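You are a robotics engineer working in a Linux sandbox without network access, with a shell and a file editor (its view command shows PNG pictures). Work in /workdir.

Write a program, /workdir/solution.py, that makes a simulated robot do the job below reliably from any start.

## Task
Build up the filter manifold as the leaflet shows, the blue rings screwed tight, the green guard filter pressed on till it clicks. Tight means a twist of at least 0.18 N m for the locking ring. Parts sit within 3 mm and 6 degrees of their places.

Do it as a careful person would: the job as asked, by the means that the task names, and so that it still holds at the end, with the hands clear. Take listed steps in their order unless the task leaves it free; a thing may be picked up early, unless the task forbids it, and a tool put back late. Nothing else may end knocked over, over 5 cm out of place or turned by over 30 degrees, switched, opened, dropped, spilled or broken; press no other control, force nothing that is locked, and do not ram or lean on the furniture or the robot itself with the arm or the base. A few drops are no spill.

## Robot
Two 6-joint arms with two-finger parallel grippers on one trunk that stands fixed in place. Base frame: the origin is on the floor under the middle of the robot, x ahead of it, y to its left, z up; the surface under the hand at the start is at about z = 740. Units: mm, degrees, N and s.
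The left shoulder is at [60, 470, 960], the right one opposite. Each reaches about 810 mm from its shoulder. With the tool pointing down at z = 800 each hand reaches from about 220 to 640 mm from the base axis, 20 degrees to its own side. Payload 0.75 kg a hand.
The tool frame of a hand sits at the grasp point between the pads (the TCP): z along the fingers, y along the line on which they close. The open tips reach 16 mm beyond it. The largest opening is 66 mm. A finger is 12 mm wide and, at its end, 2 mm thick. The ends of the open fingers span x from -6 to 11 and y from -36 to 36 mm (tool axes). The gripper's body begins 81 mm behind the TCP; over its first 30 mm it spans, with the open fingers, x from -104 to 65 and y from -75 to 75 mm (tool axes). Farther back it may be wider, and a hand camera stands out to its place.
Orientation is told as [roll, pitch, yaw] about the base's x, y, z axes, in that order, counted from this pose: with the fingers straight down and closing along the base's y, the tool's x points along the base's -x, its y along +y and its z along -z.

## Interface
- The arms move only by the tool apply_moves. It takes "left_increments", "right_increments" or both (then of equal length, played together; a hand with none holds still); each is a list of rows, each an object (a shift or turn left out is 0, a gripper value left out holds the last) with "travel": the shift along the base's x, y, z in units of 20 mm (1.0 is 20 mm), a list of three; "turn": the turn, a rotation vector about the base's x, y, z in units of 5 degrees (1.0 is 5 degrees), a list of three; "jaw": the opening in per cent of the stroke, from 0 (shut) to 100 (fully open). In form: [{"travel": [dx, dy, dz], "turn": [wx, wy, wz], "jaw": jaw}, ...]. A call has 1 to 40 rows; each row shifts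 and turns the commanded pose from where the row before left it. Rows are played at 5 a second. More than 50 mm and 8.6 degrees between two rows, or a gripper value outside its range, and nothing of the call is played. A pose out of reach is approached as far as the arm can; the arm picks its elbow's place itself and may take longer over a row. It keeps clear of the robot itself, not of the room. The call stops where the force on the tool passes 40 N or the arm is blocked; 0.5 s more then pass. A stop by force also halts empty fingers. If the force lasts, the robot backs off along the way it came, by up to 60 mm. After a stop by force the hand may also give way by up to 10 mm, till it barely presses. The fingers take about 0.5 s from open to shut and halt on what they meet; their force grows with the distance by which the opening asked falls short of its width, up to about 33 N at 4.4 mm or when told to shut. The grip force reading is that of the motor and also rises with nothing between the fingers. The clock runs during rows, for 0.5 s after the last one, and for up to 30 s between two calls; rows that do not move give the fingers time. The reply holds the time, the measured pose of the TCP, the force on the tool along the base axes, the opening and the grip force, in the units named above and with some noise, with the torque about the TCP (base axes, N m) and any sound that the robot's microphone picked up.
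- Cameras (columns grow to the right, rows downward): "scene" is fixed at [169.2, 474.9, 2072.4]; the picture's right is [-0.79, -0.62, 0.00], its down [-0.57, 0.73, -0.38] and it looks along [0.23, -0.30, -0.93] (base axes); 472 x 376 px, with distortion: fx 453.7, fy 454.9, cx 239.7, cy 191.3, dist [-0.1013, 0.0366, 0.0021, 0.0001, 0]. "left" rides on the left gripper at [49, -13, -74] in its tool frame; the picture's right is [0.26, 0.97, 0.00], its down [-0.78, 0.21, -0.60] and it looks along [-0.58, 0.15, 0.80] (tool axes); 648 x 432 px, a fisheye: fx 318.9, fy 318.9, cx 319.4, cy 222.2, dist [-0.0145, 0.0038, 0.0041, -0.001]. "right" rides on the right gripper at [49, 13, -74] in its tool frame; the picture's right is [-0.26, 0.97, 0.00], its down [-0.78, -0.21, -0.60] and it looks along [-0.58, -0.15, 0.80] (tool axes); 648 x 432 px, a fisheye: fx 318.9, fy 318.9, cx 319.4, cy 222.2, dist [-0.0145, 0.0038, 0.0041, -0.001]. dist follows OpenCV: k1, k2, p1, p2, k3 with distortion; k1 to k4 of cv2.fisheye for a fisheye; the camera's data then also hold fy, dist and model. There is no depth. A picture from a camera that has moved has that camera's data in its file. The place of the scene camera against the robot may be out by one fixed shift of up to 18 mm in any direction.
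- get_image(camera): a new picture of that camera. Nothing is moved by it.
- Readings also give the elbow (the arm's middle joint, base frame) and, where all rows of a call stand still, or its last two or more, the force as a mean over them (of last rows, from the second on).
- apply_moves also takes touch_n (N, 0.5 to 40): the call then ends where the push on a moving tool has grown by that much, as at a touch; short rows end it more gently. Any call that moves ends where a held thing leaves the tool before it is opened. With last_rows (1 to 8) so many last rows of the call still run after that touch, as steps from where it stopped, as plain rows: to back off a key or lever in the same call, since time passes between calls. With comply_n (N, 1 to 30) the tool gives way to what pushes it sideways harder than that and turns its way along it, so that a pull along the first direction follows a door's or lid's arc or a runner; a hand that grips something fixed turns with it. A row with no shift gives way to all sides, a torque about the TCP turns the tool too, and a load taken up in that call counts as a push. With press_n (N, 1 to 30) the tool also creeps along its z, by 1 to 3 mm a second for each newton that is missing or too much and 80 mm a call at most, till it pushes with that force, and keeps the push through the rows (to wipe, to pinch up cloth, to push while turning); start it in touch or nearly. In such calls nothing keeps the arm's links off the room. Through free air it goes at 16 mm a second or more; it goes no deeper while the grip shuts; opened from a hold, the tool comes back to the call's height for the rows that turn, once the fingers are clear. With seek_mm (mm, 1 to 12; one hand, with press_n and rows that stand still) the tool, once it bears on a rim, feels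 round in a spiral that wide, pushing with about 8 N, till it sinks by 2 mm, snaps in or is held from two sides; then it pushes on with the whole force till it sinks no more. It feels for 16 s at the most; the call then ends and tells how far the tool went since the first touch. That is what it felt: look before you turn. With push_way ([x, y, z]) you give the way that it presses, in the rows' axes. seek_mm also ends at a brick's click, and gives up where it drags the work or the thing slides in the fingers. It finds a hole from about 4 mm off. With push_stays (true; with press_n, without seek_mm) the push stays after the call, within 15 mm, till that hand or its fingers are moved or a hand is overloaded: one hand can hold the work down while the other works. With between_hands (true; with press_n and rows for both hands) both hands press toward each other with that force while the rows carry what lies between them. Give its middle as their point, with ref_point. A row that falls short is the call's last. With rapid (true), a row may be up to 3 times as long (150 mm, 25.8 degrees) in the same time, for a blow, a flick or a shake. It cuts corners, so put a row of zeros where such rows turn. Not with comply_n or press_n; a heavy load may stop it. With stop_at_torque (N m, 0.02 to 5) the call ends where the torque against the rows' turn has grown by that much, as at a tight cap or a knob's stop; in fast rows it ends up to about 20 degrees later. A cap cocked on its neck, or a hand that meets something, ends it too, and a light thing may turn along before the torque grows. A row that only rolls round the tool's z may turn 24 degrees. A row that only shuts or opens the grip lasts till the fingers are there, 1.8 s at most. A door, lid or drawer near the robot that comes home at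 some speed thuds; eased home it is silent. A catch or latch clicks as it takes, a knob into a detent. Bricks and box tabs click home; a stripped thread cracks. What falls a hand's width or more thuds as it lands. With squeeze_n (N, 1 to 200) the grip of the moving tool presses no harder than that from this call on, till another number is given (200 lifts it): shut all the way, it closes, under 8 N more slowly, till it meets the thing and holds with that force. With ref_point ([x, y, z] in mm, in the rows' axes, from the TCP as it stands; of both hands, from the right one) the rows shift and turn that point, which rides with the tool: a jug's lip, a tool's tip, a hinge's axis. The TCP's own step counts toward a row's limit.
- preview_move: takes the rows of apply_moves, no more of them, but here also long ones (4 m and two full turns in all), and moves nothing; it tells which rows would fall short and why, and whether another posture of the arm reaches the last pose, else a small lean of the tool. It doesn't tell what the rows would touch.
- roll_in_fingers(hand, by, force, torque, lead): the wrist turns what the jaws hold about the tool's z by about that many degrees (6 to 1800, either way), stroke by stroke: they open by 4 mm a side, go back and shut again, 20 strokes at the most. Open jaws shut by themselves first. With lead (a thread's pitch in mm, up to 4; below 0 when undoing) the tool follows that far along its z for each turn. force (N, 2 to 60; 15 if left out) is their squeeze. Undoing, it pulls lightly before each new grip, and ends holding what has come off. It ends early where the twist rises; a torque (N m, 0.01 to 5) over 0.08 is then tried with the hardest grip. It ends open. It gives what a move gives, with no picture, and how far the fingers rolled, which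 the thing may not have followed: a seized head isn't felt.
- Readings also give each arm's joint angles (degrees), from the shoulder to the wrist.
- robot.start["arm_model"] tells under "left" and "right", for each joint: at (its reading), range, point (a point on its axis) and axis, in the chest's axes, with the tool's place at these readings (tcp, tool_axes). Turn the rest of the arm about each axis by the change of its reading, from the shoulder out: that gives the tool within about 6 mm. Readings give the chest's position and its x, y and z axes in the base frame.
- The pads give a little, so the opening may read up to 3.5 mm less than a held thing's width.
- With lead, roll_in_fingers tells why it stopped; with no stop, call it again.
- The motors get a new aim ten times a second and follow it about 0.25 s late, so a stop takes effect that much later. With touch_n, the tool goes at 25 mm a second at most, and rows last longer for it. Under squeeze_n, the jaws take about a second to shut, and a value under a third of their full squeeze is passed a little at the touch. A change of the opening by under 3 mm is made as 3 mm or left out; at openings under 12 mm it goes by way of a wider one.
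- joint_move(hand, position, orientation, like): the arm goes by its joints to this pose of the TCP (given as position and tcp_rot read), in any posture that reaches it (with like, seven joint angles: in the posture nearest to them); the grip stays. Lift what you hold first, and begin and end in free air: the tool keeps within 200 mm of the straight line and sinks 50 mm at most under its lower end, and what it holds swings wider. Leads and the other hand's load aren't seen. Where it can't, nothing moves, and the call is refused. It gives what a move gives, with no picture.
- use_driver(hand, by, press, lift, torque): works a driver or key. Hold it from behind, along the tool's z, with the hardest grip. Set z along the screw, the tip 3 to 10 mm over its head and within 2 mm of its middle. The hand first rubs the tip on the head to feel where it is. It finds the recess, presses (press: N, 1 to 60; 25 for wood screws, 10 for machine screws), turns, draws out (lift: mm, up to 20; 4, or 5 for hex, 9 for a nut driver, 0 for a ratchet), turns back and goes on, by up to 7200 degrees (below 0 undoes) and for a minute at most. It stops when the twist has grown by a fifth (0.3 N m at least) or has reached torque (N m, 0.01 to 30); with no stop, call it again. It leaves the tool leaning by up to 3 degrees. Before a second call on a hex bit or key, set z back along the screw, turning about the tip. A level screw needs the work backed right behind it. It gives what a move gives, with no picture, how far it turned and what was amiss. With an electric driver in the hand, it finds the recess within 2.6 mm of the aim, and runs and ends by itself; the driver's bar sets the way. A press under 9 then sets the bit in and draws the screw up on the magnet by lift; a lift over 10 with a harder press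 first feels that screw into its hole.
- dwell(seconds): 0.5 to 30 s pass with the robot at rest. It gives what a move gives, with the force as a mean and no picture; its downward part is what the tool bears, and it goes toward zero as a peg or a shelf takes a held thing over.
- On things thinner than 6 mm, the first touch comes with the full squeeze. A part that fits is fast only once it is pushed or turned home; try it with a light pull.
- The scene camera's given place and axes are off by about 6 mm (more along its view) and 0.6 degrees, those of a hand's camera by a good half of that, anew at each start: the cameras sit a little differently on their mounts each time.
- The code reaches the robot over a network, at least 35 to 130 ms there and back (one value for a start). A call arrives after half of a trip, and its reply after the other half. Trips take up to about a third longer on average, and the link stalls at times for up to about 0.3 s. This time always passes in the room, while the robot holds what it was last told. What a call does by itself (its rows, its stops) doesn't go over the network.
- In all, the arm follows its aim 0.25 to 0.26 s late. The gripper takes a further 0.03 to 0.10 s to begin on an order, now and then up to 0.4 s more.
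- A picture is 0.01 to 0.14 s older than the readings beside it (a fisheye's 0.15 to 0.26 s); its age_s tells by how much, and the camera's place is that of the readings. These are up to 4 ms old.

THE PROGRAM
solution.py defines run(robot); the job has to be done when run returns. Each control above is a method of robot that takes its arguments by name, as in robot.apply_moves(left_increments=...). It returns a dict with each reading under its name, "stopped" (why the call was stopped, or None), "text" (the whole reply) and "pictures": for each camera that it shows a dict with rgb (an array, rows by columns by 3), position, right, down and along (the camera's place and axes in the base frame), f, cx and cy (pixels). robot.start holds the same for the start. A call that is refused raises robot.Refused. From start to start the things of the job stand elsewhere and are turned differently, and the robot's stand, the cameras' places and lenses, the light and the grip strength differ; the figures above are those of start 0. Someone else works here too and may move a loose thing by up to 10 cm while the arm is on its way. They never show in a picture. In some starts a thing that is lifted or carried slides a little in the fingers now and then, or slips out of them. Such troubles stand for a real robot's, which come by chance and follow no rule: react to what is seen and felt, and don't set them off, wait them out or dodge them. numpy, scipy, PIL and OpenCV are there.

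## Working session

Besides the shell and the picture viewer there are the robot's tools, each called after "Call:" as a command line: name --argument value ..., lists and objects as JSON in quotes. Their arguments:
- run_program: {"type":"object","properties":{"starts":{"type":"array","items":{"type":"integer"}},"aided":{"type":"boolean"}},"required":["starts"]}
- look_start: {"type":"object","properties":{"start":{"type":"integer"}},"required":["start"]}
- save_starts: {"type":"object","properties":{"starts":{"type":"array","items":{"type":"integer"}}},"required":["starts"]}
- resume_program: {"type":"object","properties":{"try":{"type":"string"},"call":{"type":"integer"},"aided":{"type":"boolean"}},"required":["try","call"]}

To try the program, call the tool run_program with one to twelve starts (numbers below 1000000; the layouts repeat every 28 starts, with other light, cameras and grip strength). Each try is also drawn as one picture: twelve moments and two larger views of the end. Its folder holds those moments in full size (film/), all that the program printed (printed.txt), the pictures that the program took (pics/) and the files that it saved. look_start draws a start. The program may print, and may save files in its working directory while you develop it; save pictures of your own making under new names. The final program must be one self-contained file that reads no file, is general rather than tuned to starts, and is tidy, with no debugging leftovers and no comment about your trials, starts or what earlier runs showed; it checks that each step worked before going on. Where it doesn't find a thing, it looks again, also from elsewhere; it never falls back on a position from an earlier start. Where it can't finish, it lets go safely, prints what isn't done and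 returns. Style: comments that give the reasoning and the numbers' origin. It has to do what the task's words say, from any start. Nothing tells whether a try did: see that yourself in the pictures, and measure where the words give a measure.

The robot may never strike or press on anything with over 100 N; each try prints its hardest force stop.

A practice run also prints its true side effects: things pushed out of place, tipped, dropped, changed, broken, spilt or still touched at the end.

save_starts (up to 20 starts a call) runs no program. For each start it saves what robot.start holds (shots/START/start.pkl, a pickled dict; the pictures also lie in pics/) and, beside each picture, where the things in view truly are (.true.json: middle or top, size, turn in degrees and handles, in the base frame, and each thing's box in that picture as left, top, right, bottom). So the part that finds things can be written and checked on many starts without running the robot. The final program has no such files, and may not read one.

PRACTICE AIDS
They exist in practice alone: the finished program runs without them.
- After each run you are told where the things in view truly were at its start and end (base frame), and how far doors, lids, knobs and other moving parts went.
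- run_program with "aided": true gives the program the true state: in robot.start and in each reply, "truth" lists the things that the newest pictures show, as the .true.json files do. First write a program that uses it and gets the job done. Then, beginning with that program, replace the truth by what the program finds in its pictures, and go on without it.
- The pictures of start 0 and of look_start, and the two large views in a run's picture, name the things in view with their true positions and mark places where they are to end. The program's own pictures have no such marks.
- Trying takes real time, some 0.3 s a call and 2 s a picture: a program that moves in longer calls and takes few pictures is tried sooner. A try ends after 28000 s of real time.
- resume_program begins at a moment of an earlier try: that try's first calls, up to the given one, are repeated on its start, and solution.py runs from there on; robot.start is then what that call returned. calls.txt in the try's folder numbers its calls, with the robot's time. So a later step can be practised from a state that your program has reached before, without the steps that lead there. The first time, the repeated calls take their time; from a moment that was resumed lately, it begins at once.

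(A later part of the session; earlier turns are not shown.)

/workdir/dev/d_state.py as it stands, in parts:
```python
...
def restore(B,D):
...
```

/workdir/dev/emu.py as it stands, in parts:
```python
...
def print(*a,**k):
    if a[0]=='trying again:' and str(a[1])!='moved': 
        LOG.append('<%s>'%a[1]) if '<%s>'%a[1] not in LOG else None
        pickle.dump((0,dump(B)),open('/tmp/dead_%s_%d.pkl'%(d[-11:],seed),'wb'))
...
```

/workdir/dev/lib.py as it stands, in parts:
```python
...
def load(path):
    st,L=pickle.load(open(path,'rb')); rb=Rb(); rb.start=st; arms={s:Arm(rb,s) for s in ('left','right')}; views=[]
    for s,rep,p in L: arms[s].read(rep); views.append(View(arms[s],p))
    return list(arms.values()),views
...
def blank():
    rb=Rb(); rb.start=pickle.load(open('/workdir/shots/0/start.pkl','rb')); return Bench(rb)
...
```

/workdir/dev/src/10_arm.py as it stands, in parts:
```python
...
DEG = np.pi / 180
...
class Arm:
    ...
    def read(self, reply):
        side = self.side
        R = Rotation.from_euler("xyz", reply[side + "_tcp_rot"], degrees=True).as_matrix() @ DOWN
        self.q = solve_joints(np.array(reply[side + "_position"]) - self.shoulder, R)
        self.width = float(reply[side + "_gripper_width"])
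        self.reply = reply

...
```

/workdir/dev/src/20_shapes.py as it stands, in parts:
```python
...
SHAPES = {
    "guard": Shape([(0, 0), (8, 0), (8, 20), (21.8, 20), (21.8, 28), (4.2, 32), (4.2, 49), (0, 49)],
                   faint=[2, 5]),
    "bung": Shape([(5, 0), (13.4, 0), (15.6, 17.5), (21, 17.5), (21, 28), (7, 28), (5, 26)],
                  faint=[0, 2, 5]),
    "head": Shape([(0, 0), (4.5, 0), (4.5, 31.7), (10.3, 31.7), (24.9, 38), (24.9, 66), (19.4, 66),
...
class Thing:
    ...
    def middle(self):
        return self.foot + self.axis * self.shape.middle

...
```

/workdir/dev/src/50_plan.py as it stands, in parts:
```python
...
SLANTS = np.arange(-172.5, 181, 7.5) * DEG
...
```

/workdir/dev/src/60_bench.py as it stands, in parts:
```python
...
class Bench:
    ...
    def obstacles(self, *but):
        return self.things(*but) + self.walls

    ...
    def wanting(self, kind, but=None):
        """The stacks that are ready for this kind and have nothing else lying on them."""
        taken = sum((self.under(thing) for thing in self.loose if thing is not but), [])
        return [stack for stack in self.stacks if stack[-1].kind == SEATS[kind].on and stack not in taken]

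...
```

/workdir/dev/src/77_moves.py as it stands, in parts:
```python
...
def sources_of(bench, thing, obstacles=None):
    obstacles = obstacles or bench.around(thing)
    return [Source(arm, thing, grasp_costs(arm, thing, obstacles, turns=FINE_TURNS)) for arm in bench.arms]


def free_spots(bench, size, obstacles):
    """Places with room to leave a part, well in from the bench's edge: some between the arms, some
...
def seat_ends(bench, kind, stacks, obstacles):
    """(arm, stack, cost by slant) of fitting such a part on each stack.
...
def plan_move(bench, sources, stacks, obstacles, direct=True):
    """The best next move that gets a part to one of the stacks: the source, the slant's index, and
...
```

```bash
cd /workdir/dev; cat > /tmp/t.py <<'E'
exec(open('/workdir/dev/lib.py').read())
def note(*a,end='\n'): print(*a)
B=restore(blank(),pickle.load(open('/workdir/runs/049_start83/ck_599.pkl','rb'))[1])
print([[t.kind for t in s] for s in B.stacks])
st=B.wanting('funnel'); 
for arm,s,c in seat_ends(B,'funnel',st,B.obstacles()): print(arm.side,s[0].foot,{round(a/DEG):round(x,1) for a,x in zip(SLANTS,c) if np.isfinite(x)})
for t in B.loose:
    if t.kind=='funnel':
        for s in sources_of(B,t): print(t.middle,s.arm.side,{round(a/DEG):round(x,1) for a,x in zip(SLANTS,s.costs.min(1)) if np.isfinite(x)})
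        try: print(plan_move(B,sources_of(B,t),st,B.obstacles(t)))
        except Trouble as e: print(e)
print(free_spots(B,SHAPES['funnel'].size,B.obstacles()))
print([(t.kind,t.middle.round()) for t in B.loose])
E
python3 /tmp/t.py; head -c 2500 ../runs/051_start111/calls.txt; ls ../runs/051_start111/pics | grep png | tr '\n' ' ' | cut -c1-1500
```

```text
[['cup', 'bung', 'head', 'frit', 'funnel'], ['cup', 'bung', 'head', 'frit', 'funnel'], ['cup', 'bung', 'head', 'frit'], ['nipple', 'guard']]
left [542.02 143.38 739.13] {-45: np.float64(24.9), -38: np.float64(18.6), -30: np.float64(13.3), -22: np.float64(9.2), -15: np.float64(6.6), -7: np.float64(7.2), 7: np.float64(4.3), 15: np.float64(0.7), 22: np.float64(0.7), 30: np.float64(1.2), 38: np.float64(1.9), 45: np.float64(3.5)}
right [542.02 143.38 739.13] {}
[ 579.78 -258.48  770.97] left {}
[ 579.78 -258.48  770.97] right {-52: np.float64(2.0), -45: np.float64(1.5), -38: np.float64(1.2), -30: np.float64(1.0), -22: np.float64(1.0), -15: np.float64(1.0), -7: np.float64(1.2), 0: np.float64(1.2), 7: np.float64(0.3), 15: np.float64(0.3), 22: np.float64(0.3), 30: np.float64(0.7), 38: np.float64(1.5), 45: np.float64(2.0), 52: np.float64(2.6), 60: np.float64(3.4)}
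no hand can take a funnel to its place
[array([ 450., -180.,  740.]), array([610., -20., 740.]), array([ 610., -180.,  740.]), array([410., 220., 740.]), array([410., 300., 740.]), array([ 410., -240.,  740.]), array([ 490., -240.,  740.])]
[('ring', array([735., 306., 748.])), ('ring', array([560., 528., 748.])), ('ring', array([427., 520., 749.])), ('funnel', array([ 580., -258.,  771.])), ('lid', array([ 393., -122.,  752.])), ('lid', array([ 425., -342.,  753.])), ('lid', array([ 535., -159.,  752.]))]
1 4.2 s apply_moves
2 6.9 s apply_moves
3 7.0 s get_image
4 9.0 s apply_moves
5 9.1 s get_image
6 11.1 s apply_moves
7 11.2 s get_image
8 13.8 s apply_moves
9 13.8 s get_image
10 15.9 s apply_moves
11 15.9 s get_image
12 17.9 s apply_moves
13 18.0 s get_image
14 22.0 s apply_moves
15 22.1 s get_image
16 25.3 s apply_moves
17 25.4 s get_image
18 29.0 s apply_moves
19 29.0 s get_image
20 31.3 s apply_moves
21 31.3 s get_image
22 34.6 s apply_moves
23 36.4 s apply_moves
24 36.4 s get_image
25 38.5 s apply_moves
26 38.5 s get_image
27 40.5 s apply_moves
28 40.6 s get_image
29 43.2 s apply_moves
30 43.3 s get_image
31 45.3 s apply_moves
32 45.3 s get_image
33 47.3 s apply_moves
34 47.4 s get_image
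35 51.4 s apply_moves
36 51.5 s get_image
37 54.7 s apply_moves
38 54.8 s get_image
39 58.4 s apply_moves
40 58.4 s get_image
41 60.6 s apply_moves
42 60.7 s get_image
43 84.6 s apply_moves
44 84.7 s get_image
45 87.2 s apply_moves
46 87.2 s get_image
47 93.1 s apply_moves
48 97.6 s apply_moves
49 97.6 s get_image
50 100.2 s apply_moves
51 100.2 s get_image
52 114.9 s apply_moves
53 119.9 s apply_moves
54 120.0 s get_image
55 122.1 s apply_moves
56 122.8 s apply_moves
57 123.6 s apply_moves
58 125.1 s apply_moves
59 127.6 s apply_moves
60 127.7 s get_image
61 131.9 s apply_moves
62 132.0 s get_image
63 134.8 s apply_moves
64 135.6 s apply_moves
65 136.6 s apply_moves
66 137.4 s apply_moves
67 138.2 s apply_moves
68 138.9 s apply_moves
69 139.9 s apply_moves
70 140.9 s apply_moves
71 143.9 s apply_moves
72 143.9 s get_image
73 157.0 s apply_moves
74 161.3 s apply_moves
75 161.3 s get_image
76 163.4 s apply_moves
77 164.4 s apply_moves
78 165.2 s apply_moves
79 166.7 s apply_moves
80 169.1 s apply_moves
81 169.1 s get_image
82 174.1 s apply_moves
83 174.1 s get_image
84 177.0 s apply_moves
85 177.8 s apply_moves
86 178.6 s apply_moves
87 179.4 s apply_moves
88 180.1 s apply_moves
89 180.9 s apply_moves
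90 181.9 s apply_moves
91 182.9 s apply_moves
92 185.9 s apply_moves
93 185.9 s get_image
94 192.8 s apply_moves
95 197.3 s apply_moves
96 197.3 s get_image
97 199.6 s apply_moves
98 201.4 s apply_moves
99 201.5 s get_image
100 204.4 s apply_moves
101 204.4 s get_image
102 206.4 s apply_moves
103 206.5 s get_image
104 209.3 s apply_moves
105 209.4 s get_image
106 212.9 s apply_moves
107 213.0 s get_image
108 217.2 s apply_moves
109 217.3 s get_image
110 221.4 s apply_moves
111 221.4 s get_image
112 223.9 s apply_moves
113 223.9 s get_image
114 226.6 s apply_moves
115 226.000_left.png 000_right.png 000_scene.png 004_left.png 006_left.png 008_left.png 011_left.png 013_left.png 015_left.png 018_left.png 020_left.png 023_left.png 025_left.png 029_right.png 031_right.png 034_right.png 036_right.png 038_right.png 041_right.png 043_right.png 046_right.png 048_right.png 051_right.png 054_right.png 056_right.png 060_left.png 063_left.png 067_right.png 074_right.png 077_right.png 088_right.png 092_left.png 099_left.png 101_left.png 112_left.png 116_right.png 119_right.png 122_right.png 124_right.png 126_right.png 128_right.png 131_right.png 133_right.png 135_right.png 137_right.png 140_right.png 142_right.png 144_right.png 146_right.png 148_right.png 151_right.png 154_left.png 156_left.png 159_left.png 161_left.png 163_left.png 165_left.png 167_left.png 169_left.png 172_left.png 175_right.png 177_right.png 180_right.png 182_right.png 184_right.png 186_right.png 189_right.png 191_right.png 193_right.png 197_left.png 199_left.png 201_left.png 203_left.png 205_left.png 208_left.png 210_left.png 212_left.png 214_left.png 216_left.png 223_left.png 225_left.png 253_left.png 256_left.png 263_left.png 265_left.png 290_left.png 293_left.png 299_left.png 301_left.png 314_left.png 317_right.png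 325_right.png 328_right.png 361_right.png 364_left.png 370_left.png 372_left.png 390_left.png 392_left.png 398_left.png 402_left.png 418_left.png 420_left.png 426_left.png 430_left.png 449_left.png 451_left.png 457_left.png 460_left.png 468_left.png 471_right.png 477_right
```

View /workdir/runs/051_start111/film.png

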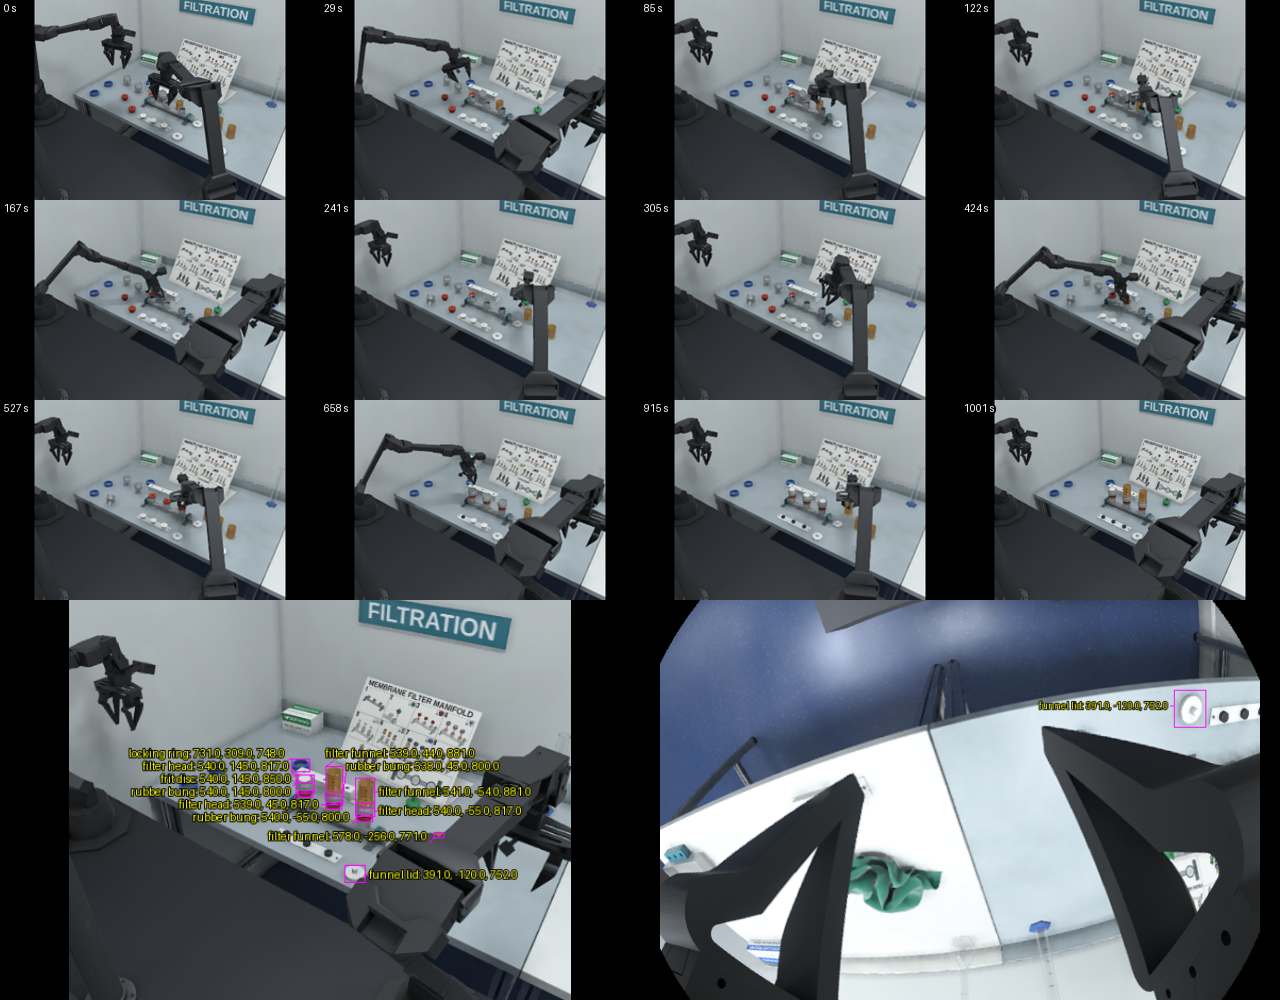

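```bash
cd /workdir/dev; ls; wc -l src/*.py; cat src/77_moves.py
```

```text
ba2.pkl
base0.py
build.py
calls.py
d_run.py
d_state.py
emu.py
final_v1.py
fing.py
ident.py
kin0.py
lib.py
lint.py
off.py
plot.py
pr.py
sm.py
src
t_a.py
t_drop.py
t_id.py
t_job.py
t_move.py
t_seek.py
t_some.py
t_survey.py
t_x.py
vs.py
x_common.py
   341 src/10_arm.py
   215 src/20_shapes.py
   240 src/30_vision.py
   170 src/40_calib.py
   143 src/45_find.py
   192 src/50_plan.py
   273 src/60_bench.py
    88 src/70_hand.py
   333 src/75_parts.py
   151 src/77_moves.py
   197 src/80_ring.py
   123 src/90_job.py
  2466 total
# ----------------------------------------------------------------------------- choosing moves

EASY = 12.0  # plain moves cost 1 to 8

# A part in a hand or on the bench, with what it costs the arm to take it, by slant and turn.
Source = collections.namedtuple("Source", "arm thing costs")


def sources_of(bench, thing, obstacles=None):
    obstacles = obstacles or bench.around(thing)
    return [Source(arm, thing, grasp_costs(arm, thing, obstacles, turns=FINE_TURNS)) for arm in bench.arms]


def free_spots(bench, size, obstacles):
    """Places with room to leave a part, well in from the bench's edge: some between the arms, some
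    on each one's side."""
    grid = box(np.arange(250, 620, 20), np.arange(-420, 421, 20), [TABLE + 40])
    grid = grid[(grid - bench.origin) @ bench.frame[:, 0] > BENCH_X[0] + size + 10]
    gaps = room(np.stack([grid, grid - UP * 36], 1), 0, obstacles, 90, floor=0)
    tall = room(grid[:, None] + UP * 110, 0, obstacles, 110, floor=0)
    merit = np.where(gaps > size + 6, np.minimum(gaps - size, 35) + 0.3 * tall, -np.inf)
    merit, spots = merit - 0.12 * np.abs(grid[:, 1]) - 0.05 * np.abs(grid[:, 0] - 330), []
    for low, high, count in ((-180, 180, 5), (140, 420, 2), (-420, -140, 2)):
        for _ in range(count):
            offered = np.where((grid[:, 1] >= low) & (grid[:, 1] <= high), merit, -np.inf)
            if np.isfinite(offered.max()):
                spots.append(grid[offered.argmax()] * (1, 1, 0) + UP * TABLE)
                merit[np.linalg.norm((grid - spots[-1])[:, :2], axis=1) < 70] = -np.inf
    return spots


def seat_ends(bench, kind, stacks, obstacles):
    """(arm, stack, cost by slant) of fitting such a part on each stack.

    Below 0 a slant puts the camera over the part, which then hides its seat."""
    limit = np.where(np.abs(SLANTS) < GRIPS[kind].slant,
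                     ((SLANTS - 8 * DEG) / np.where(SLANTS < 8 * DEG, 11 * DEG, 25 * DEG)) ** 2, np.inf)
    return [(arm, stack, limit + grasp_costs(arm, seat_on(stack, kind), obstacles,
                                             stack[-1].shape.top - SEATS[kind].rise + ABOVE).min(1))
            for stack in stacks for arm in bench.arms]


def best_move(sources, ends):
    """(cost, source, slant's index, end): a grasp keeps its slant, so that has to suit both ends."""
    return min(((total.min(), source, total.argmin(), end) for source in sources for arm, end, onward in ends
                if arm is source.arm for total in [source.costs.min(1) + onward]),
               key=lambda offer: offer[0], default=(np.inf,) * 4)


def plan_move(bench, sources, stacks, obstacles, direct=True):
    """The best next move that gets a part to one of the stacks: the source, the slant's index, and
    the stack or a pose on the bench. Where no grasp suits both ends or no arm reaches both, the
    part is left on the bench between, once or more: first standing is tried, then lying."""
    kind, halts = sources[0].thing.kind, []
    shape, ends = SHAPES[kind], seat_ends(bench, kind, stacks, obstacles)
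    skipped, hardship = 0 if direct else len(ends), min(source.costs.min() for source in sources)
    flat = [tilt for tilt in shape.safe_rests if np.sin(tilt) < 0.1][:1 if kind == "frit" else 2]
    for level, tilts in enumerate([flat, [tilt for tilt in shape.safe_rests if np.sin(tilt) > 0.1], [], [], []]):
        cost, source, slant, end = best_move(sources, ends[skipped:])
        if cost < hardship + EASY * (level + 1) or level == 4:
            break
        for place, (axis, height) in itertools.product(free_spots(bench, shape.size, obstacles),
                                                       shape.poses(tilts, 30 * DEG)):
            pose = Thing.around(kind, place + UP * height, axis)
            halts.append((pose, {arm: grasp_costs(arm, pose, obstacles).min(1) for arm in bench.arms}))
        onwards = [min((costs[arm] + onward).min() for arm, _, onward in ends) for _, costs in halts]
        ends += [(arm, pose, costs[arm] + onward + 8) for (pose, costs), onward in zip(halts, onwards)
                 for arm in bench.arms if np.isfinite(onward)]
    if not np.isfinite(cost):
        raise Trouble("no hand can take a %s to its place" % kind)
    note('PLAN', kind, source[0].side, source[1].middle, 'slant %.0f' % (SLANTS[slant] / DEG), 'cost %.1f' % cost, 'level', level, *((end.middle, end.axis) if isinstance(end, Thing) else (end[0].foot,)))  #D
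    return source, slant, end


def deliver(bench, arm, end):
    arm.load.tries += 1
    bench.scene = (end if isinstance(end, Thing) else end[0]).foot
    (put_down if isinstance(end, Thing) else mount)(bench, arm, end)


def move(bench, source, slant, end):
    arm, thing, costs = source
    bench.scene = thing.middle
    pick(bench, arm, thing, grasp_axes(thing.axis, SLANTS[slant], FINE_TURNS[costs[slant].argmin()]))
    deliver(bench, arm, end)


def fetch(bench, kind):
    """Move a loose part of this kind to its seat, or a step nearer to it."""
    stacks = bench.wanting(kind)
    sources = sum((sources_of(bench, thing) for thing in bench.loose if thing.kind == kind), [])
    cost, *direct = best_move(sources, seat_ends(bench, kind, stacks, bench.obstacles()))
    if cost < EASY:
        note('PLAN', kind, direct[0].arm.side, direct[0].thing.middle, 'slant %.0f' % (SLANTS[direct[1]] / DEG), 'cost %.1f' % cost, direct[2][0].foot)  #D
        return move(bench, *direct)
    _, thing, costs = min(sources, key=lambda source: source.costs.min())
    if not np.isfinite(costs.min()):  # it may be a mere likeness, so the search is to go on elsewhere
        bench.loose.remove(thing)
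        bench.solids.append(thing)
        raise Trouble("no hand can get at a %s" % kind)
    sources = [source for source in sources if source.thing is thing]
    move(bench, *plan_move(bench, sources, stacks, bench.obstacles(thing)))


def built_up(bench, kind):
    """The stacks for this kind as they will be when it is due."""
    stacks = [[stack[0]] for stack in (bench.stacks[3:] if kind == "guard" else bench.stacks[:3])]
    for stack, name in itertools.product(stacks, STEPS[1:STEPS.index("head" if kind == "unit" else kind)]):
        stack.append(seat_on(stack, name))
        if name == "ring":
            stack[2:] = [Thing("unit", stack[2].foot)]
    return stacks


def take_off(bench, thing):
    """Take a part that lies askew on a stack: to be fitted anew if a seat is ready, else to the bench.
    A frit less than 8 mm off dips into its recess; that leaves too little to hold, so it is slid in."""
    stacks, stack = bench.wanting(thing.kind, thing), bench.under(thing)[0]
    if thing.kind == "frit" and stack in stacks and np.linalg.norm((thing.middle - stack[-1].middle)[:2]) < 8:
        return slide_in(bench, stack, thing)
    move(bench, *plan_move(bench, sources_of(bench, thing), stacks or built_up(bench, thing.kind),
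                           bench.obstacles(thing), direct=bool(stacks)))


def carry_on(bench, arm):
    """Find a way on for the part that a trouble has left in the fingers. It goes to the bench after
    three tries, for a new grasp, and if a stack has to be looked at first."""
    thing, stacks = arm.load, bench.wanting(arm.load.kind)
    likeness = (UP @ about(1, -SLANTS) @ DOWN) @ thing.axis
    source = Source(arm, thing, np.where(likeness == likeness.max(), 0, np.inf)[:, None])
    deliver(bench, arm, plan_move(bench, [source], stacks or built_up(bench, thing.kind), bench.obstacles(),
                                  direct=bool(stacks) and thing.tries < 3 and not bench.unchecked)[2])


def make_way(bench, thing, step):
    """Move a part that stands by the manifold away from it, if what is built there will shut it in."""
    thing.weigh_at = len(STEPS)
    stacks = built_up(bench, thing.kind)
    fitted = sum(stacks, []) + [seat_on(stack, thing.kind) for stack in stacks]
    fitted.append(seat_on(bench.stacks[3][:1], "guard"))
    if min(other.gap(thing.middle) for other in fitted) > 110:
        return
    gone = [other for other in bench.loose if other.kind in STEPS[:STEPS.index(thing.kind)]]
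    later = min(source.costs.min() for source in sources_of(bench, thing, bench.obstacles(thing, *gone) + fitted))
    sources = sources_of(bench, thing)
    now = min(source.costs.min() for source in sources)
    note('WAY', thing.kind, thing.middle, now, later)  #D
    if later > max(EASY, now + 5):
        move(bench, *plan_move(bench, sources, stacks, bench.obstacles(thing) + sum(stacks, []), direct=False))
    elif later > EASY:
        thing.weigh_at = step + 1  # it may come free when its neighbours have gone
```

```bash
cd /workdir/dev; cat src/90_job.py; cat /tmp/t.py; cat emu.py
```

```text
# ----------------------------------------------------------------------------- the job

def next_step(bench):
    """(function, further arguments) of what is to be done next, by the leaflet's order."""
    for arm in bench.arms:
        if arm.load:
            return carry_on, arm
    if bench.unchecked:
        return check_stack, bench.unchecked[0]
    if bench.newly_missing():
        return (Bench.hunt,)
    for thing in sorted(bench.loose, key=lambda thing: -thing.middle[2]):
        if bench.under(thing):
            return take_off, thing
    if bench.wanting("unit") and any(thing.kind == "unit" for thing in bench.loose):
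        return fetch, "unit"
    for stack in bench.stacks:
        if stack[-1].kind == "ring":
            return run_down, stack
        if stack[-1].kind == "unit" and not stack[-1].tight:
            return tighten, stack
    for step, kind in enumerate(STEPS):
        if bench.wanting(kind) and any(thing.kind == kind for thing in bench.loose):
            for thing in bench.loose:
                if thing.kind in STEPS[max(2, step + 1):] and thing.weigh_at <= step:
                    return make_way, thing, step
            return fetch, kind
    return None


def get_clear(bench):
    """After a trouble, take the hand out from among things: straight up if laden, else backward."""
    arm = bench.working
    for _ in range(5 if arm else 0):
        p, R = arm.tool()
        if hand_room(p, R, arm.width, bench.obstacles(), arm.load and arm.load.skin) > 12 and p[2] > TABLE + 60:
            break
        shift(arm, 25 * (UP if arm.load else -R[:, 2]), 6)


def built(bench):
    """How far the work has got, counted in parts and tightened rings."""
    return sum(4 + thing.tight if thing.kind == "unit" else 1 for stack in bench.stacks for thing in stack[1:])


def work(bench):
    """Take step after step. It gives up after 14 troubles or 60 steps that bring the work no further."""
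    best, troubles, steps, checked = 0, 0, 0, False
    while troubles < 14 and steps < 60:
        step = next_step(bench)
        if step is None:
            if checked:
                return
            bench.unchecked, bench.lost, checked = list(bench.stacks), [], True
            continue
        checked &= step[0] in (check_stack, Bench.hunt)
        try:
            step[0](bench, *step[1:])
            progress(bench, step)  #D
        except Trouble as trouble:
            print("trying again:", trouble)
            troubles += 1
            if bench.newly_missing() and bench.scene is not None:  # what is gone may have hit a stack
                bench.unchecked = [stack for stack in bench.stacks if len(stack) > 1 and stack[0].kind == "cup"
                                   and np.linalg.norm((stack[0].foot - bench.scene)[:2]) < 130]
            with contextlib.suppress(Trouble):
                get_clear(bench)
        steps += 1
        if built(bench) > best:
            best, troubles, steps = built(bench), 0, 0


def look_round(bench):
    """The survey, made anew if it fails."""
    for _ in range(2):
        try:
            return bench.survey()
        except Trouble as trouble:
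            print("trying again:", trouble)
            bench.stacks, bench.loose, bench.solids = [], [], []
            for arm in bench.arms:
                arm.error[:] = 0
    return bench.survey()


def stand_clear(bench):
    """Leave what a hand still holds on a free spot of the bench, and take the hands away."""
    for arm in bench.arms:
        for place in free_spots(bench, arm.load.size, bench.obstacles()) if arm.load else ():
            with contextlib.suppress(Trouble):
                if arm.load:
                    get_clear(bench)
                    thing = carried(arm)
                    put_down(bench, arm, Thing(thing.kind, place + UP * (thing.foot[2] - thing.skin[:, 2].min()),
                                               thing.axis))
        if arm.load:  # no spot could be reached: it is lowered till something bears it
            with contextlib.suppress(Trouble):
                shift(arm, UP * (TABLE - carried(arm).skin[:, 2].min()), 5, touch_n=12)
            let_go(arm, 66)
    for _ in range(3):
        with contextlib.suppress(Trouble):
            get_clear(bench)
            bench.rest()


def undone(bench):
    """What is left of the leaflet, in words."""
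    fitted = collections.Counter(kind for stack in bench.stacks for thing in stack[1:]
                                 for kind in (UNIT if thing.kind == "unit" else [thing.kind]))
    slack = COUNTS["ring"] - sum(thing.tight for stack in bench.stacks for thing in stack)
    return (["%d %s(s) not fitted" % (count - fitted[kind], kind) for kind, count in COUNTS.items()
             if fitted[kind] < count] + ["%d ring(s) not tight" % slack] * (slack > 0))


def run(robot):
    bench = Bench(robot)
    for part in (look_round, work, stand_clear):
        try:
            if bench.stacks or part is look_round:
                part(bench)
        except Exception as error:  # whatever it is, the hands still have to let go and stand clear
            print("%s broke off: %r" % (part.__name__, error))
    print("not done: " + ", ".join(undone(bench)) if undone(bench) else "the manifold is built up")
exec(open('/workdir/dev/lib.py').read())
def note(*a,end='\n'): print(*a)
B=restore(blank(),pickle.load(open('/workdir/runs/049_start83/ck_599.pkl','rb'))[1])
print([[t.kind for t in s] for s in B.stacks])
st=B.wanting('funnel'); 
for arm,s,c in seat_ends(B,'funnel',st,B.obstacles()): print(arm.side,s[0].foot,{round(a/DEG):round(x,1) for a,x in zip(SLANTS,c) if np.isfinite(x)})
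for t in B.loose:
    if t.kind=='funnel':
        for s in sources_of(B,t): print(t.middle,s.arm.side,{round(a/DEG):round(x,1) for a,x in zip(SLANTS,s.costs.min(1)) if np.isfinite(x)})
        try: print(plan_move(B,sources_of(B,t),st,B.obstacles(t)))
        except Trouble as e: print(e)
print(free_spots(B,SHAPES['funnel'].size,B.obstacles()))
print([(t.kind,t.middle.round()) for t in B.loose])
"""ideal-execution emulation of the planner on surveyed benches: emu.py <seed> <shove prob> runs..."""
exec(open('/workdir/dev/lib.py').read())
seed,prob=int(sys.argv[1]),float(sys.argv[2]); LOG=[]
def progress(*a): pass
def follow(self,legs,jaw=None,**o):
    if not np.isfinite([g for g,_ in legs]).all(): raise Trouble('reach')
    self.q=np.array(legs[-1][0]); self.width=jaw or self.width
Arm.follow=follow
def shove(B,t):
    for _ in range(50):
        d=rng.normal(size=3)*(1,1,0); u=t.copy(); u.move(unit(d)*rng.uniform(30,100))
        if t.middle[2]<TABLE+36 and room(u.skin[None],0,B.obstacles(t))[0]>3 and u.middle[0]>B.origin[0]+BENCH_X[0]+35 and np.hypot(u.middle[0]-60,abs(u.middle[1])-470)<730:
            t.foot=u.foot-UP*(u.skin[:,2].min()-TABLE); LOG.append('~'); return True
def pick(B,arm,t,R):
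    jaw=jaw_for(grasp_place(t,R),R,t.kind,B.around(t))
    B.travel(arm,arm.joints(grasp_place(t,R)-HOVER*R[:,2],R,slack=4*DEG),jaw=jaw)
    if t.kind!='unit' and rng.random()<prob and shove(B,t): raise Trouble('moved')
    glide(arm,grasp_place(t,R),R); B.loose.remove(t); arm.load,t.tries=t,0; arm.width=GRIPS[t.kind].width; hold(arm,t.copy()); shift(arm,UP*LIFT)
    LOG.append('%s/%s%.0f'%(t.kind[:2],arm.side[0],angle(R[:,2],-UP)/DEG))
def drop(arm,goal,jaw):
    line_up(arm,goal,0); t=arm.load; arm.load=None; t.foot,t.axis=goal.foot,goal.axis; arm.width=jaw; back_off(arm); return t
def put_down(B,arm,goal): B.loose.append(drop(arm,goal,bring(B,arm,goal,LIFT))); LOG.append('B')
def mount(B,arm,st):
    k=arm.load.kind; g=seat_on(st,k); st.append(drop(arm,g,bring(B,arm,g,st[-1].shape.top-SEATS[k].rise+ABOVE)))
def run_down(B,st):
    arm,R,sw=plan_strokes(B,st[-1]); B.travel(arm,arm.joints(grasp_place(st[-1],R)-HOVER*R[:,2],R,slack=4*DEG),jaw=66); LOG.append('[%.0f]'%(sw/DEG))
    st[2:]=[Thing('unit',st[-2].foot-UP*66)]; B.units+=1
def inspect(*a): pass
def tighten(B,st):
    f=st[2]; arm,R,_=plan_strokes(B,f); B.loose.append(st.pop()); pick(B,arm,f,R); shift(arm,UP*15); present(B,arm); f.tight=True; deliver(B,arm,st)
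def check_stack(B,st): B.unchecked=[o for o in B.unchecked if o is not st]
Bench.hunt=lambda B:setattr(B,'lost',B.missing())
_p=print
def print(*a,**k):
    if a[0]=='trying again:' and str(a[1])!='moved': 
        LOG.append('<%s>'%a[1]) if '<%s>'%a[1] not in LOG else None
        pickle.dump((0,dump(B)),open('/tmp/dead_%s_%d.pkl'%(d[-11:],seed),'wb'))
for r in sys.argv[3:]:
    d=glob.glob('/workdir/runs/'+r+'*')
    for d in sorted(d):
        f=min(glob.glob(d+'/ck_*.pkl'),key=lambda f:int(f.split('_')[-1][:-4].replace('survey','0')))
        B=restore(blank(),pickle.load(open(f,'rb'))[1]); rng=np.random.default_rng([seed,int(d.split('start')[-1])]); LOG.clear(); t0=time.time()
        work(B); stand_clear(B)
        _p(d[-11:],'%.0fs'%(time.time()-t0),'UNDONE' if undone(B) else 'ok','halts',LOG.count('B'),' '.join(LOG) if undone(B) or len(sys.argv)==4 or any('<' in l for l in LOG) else '',flush=True)
```

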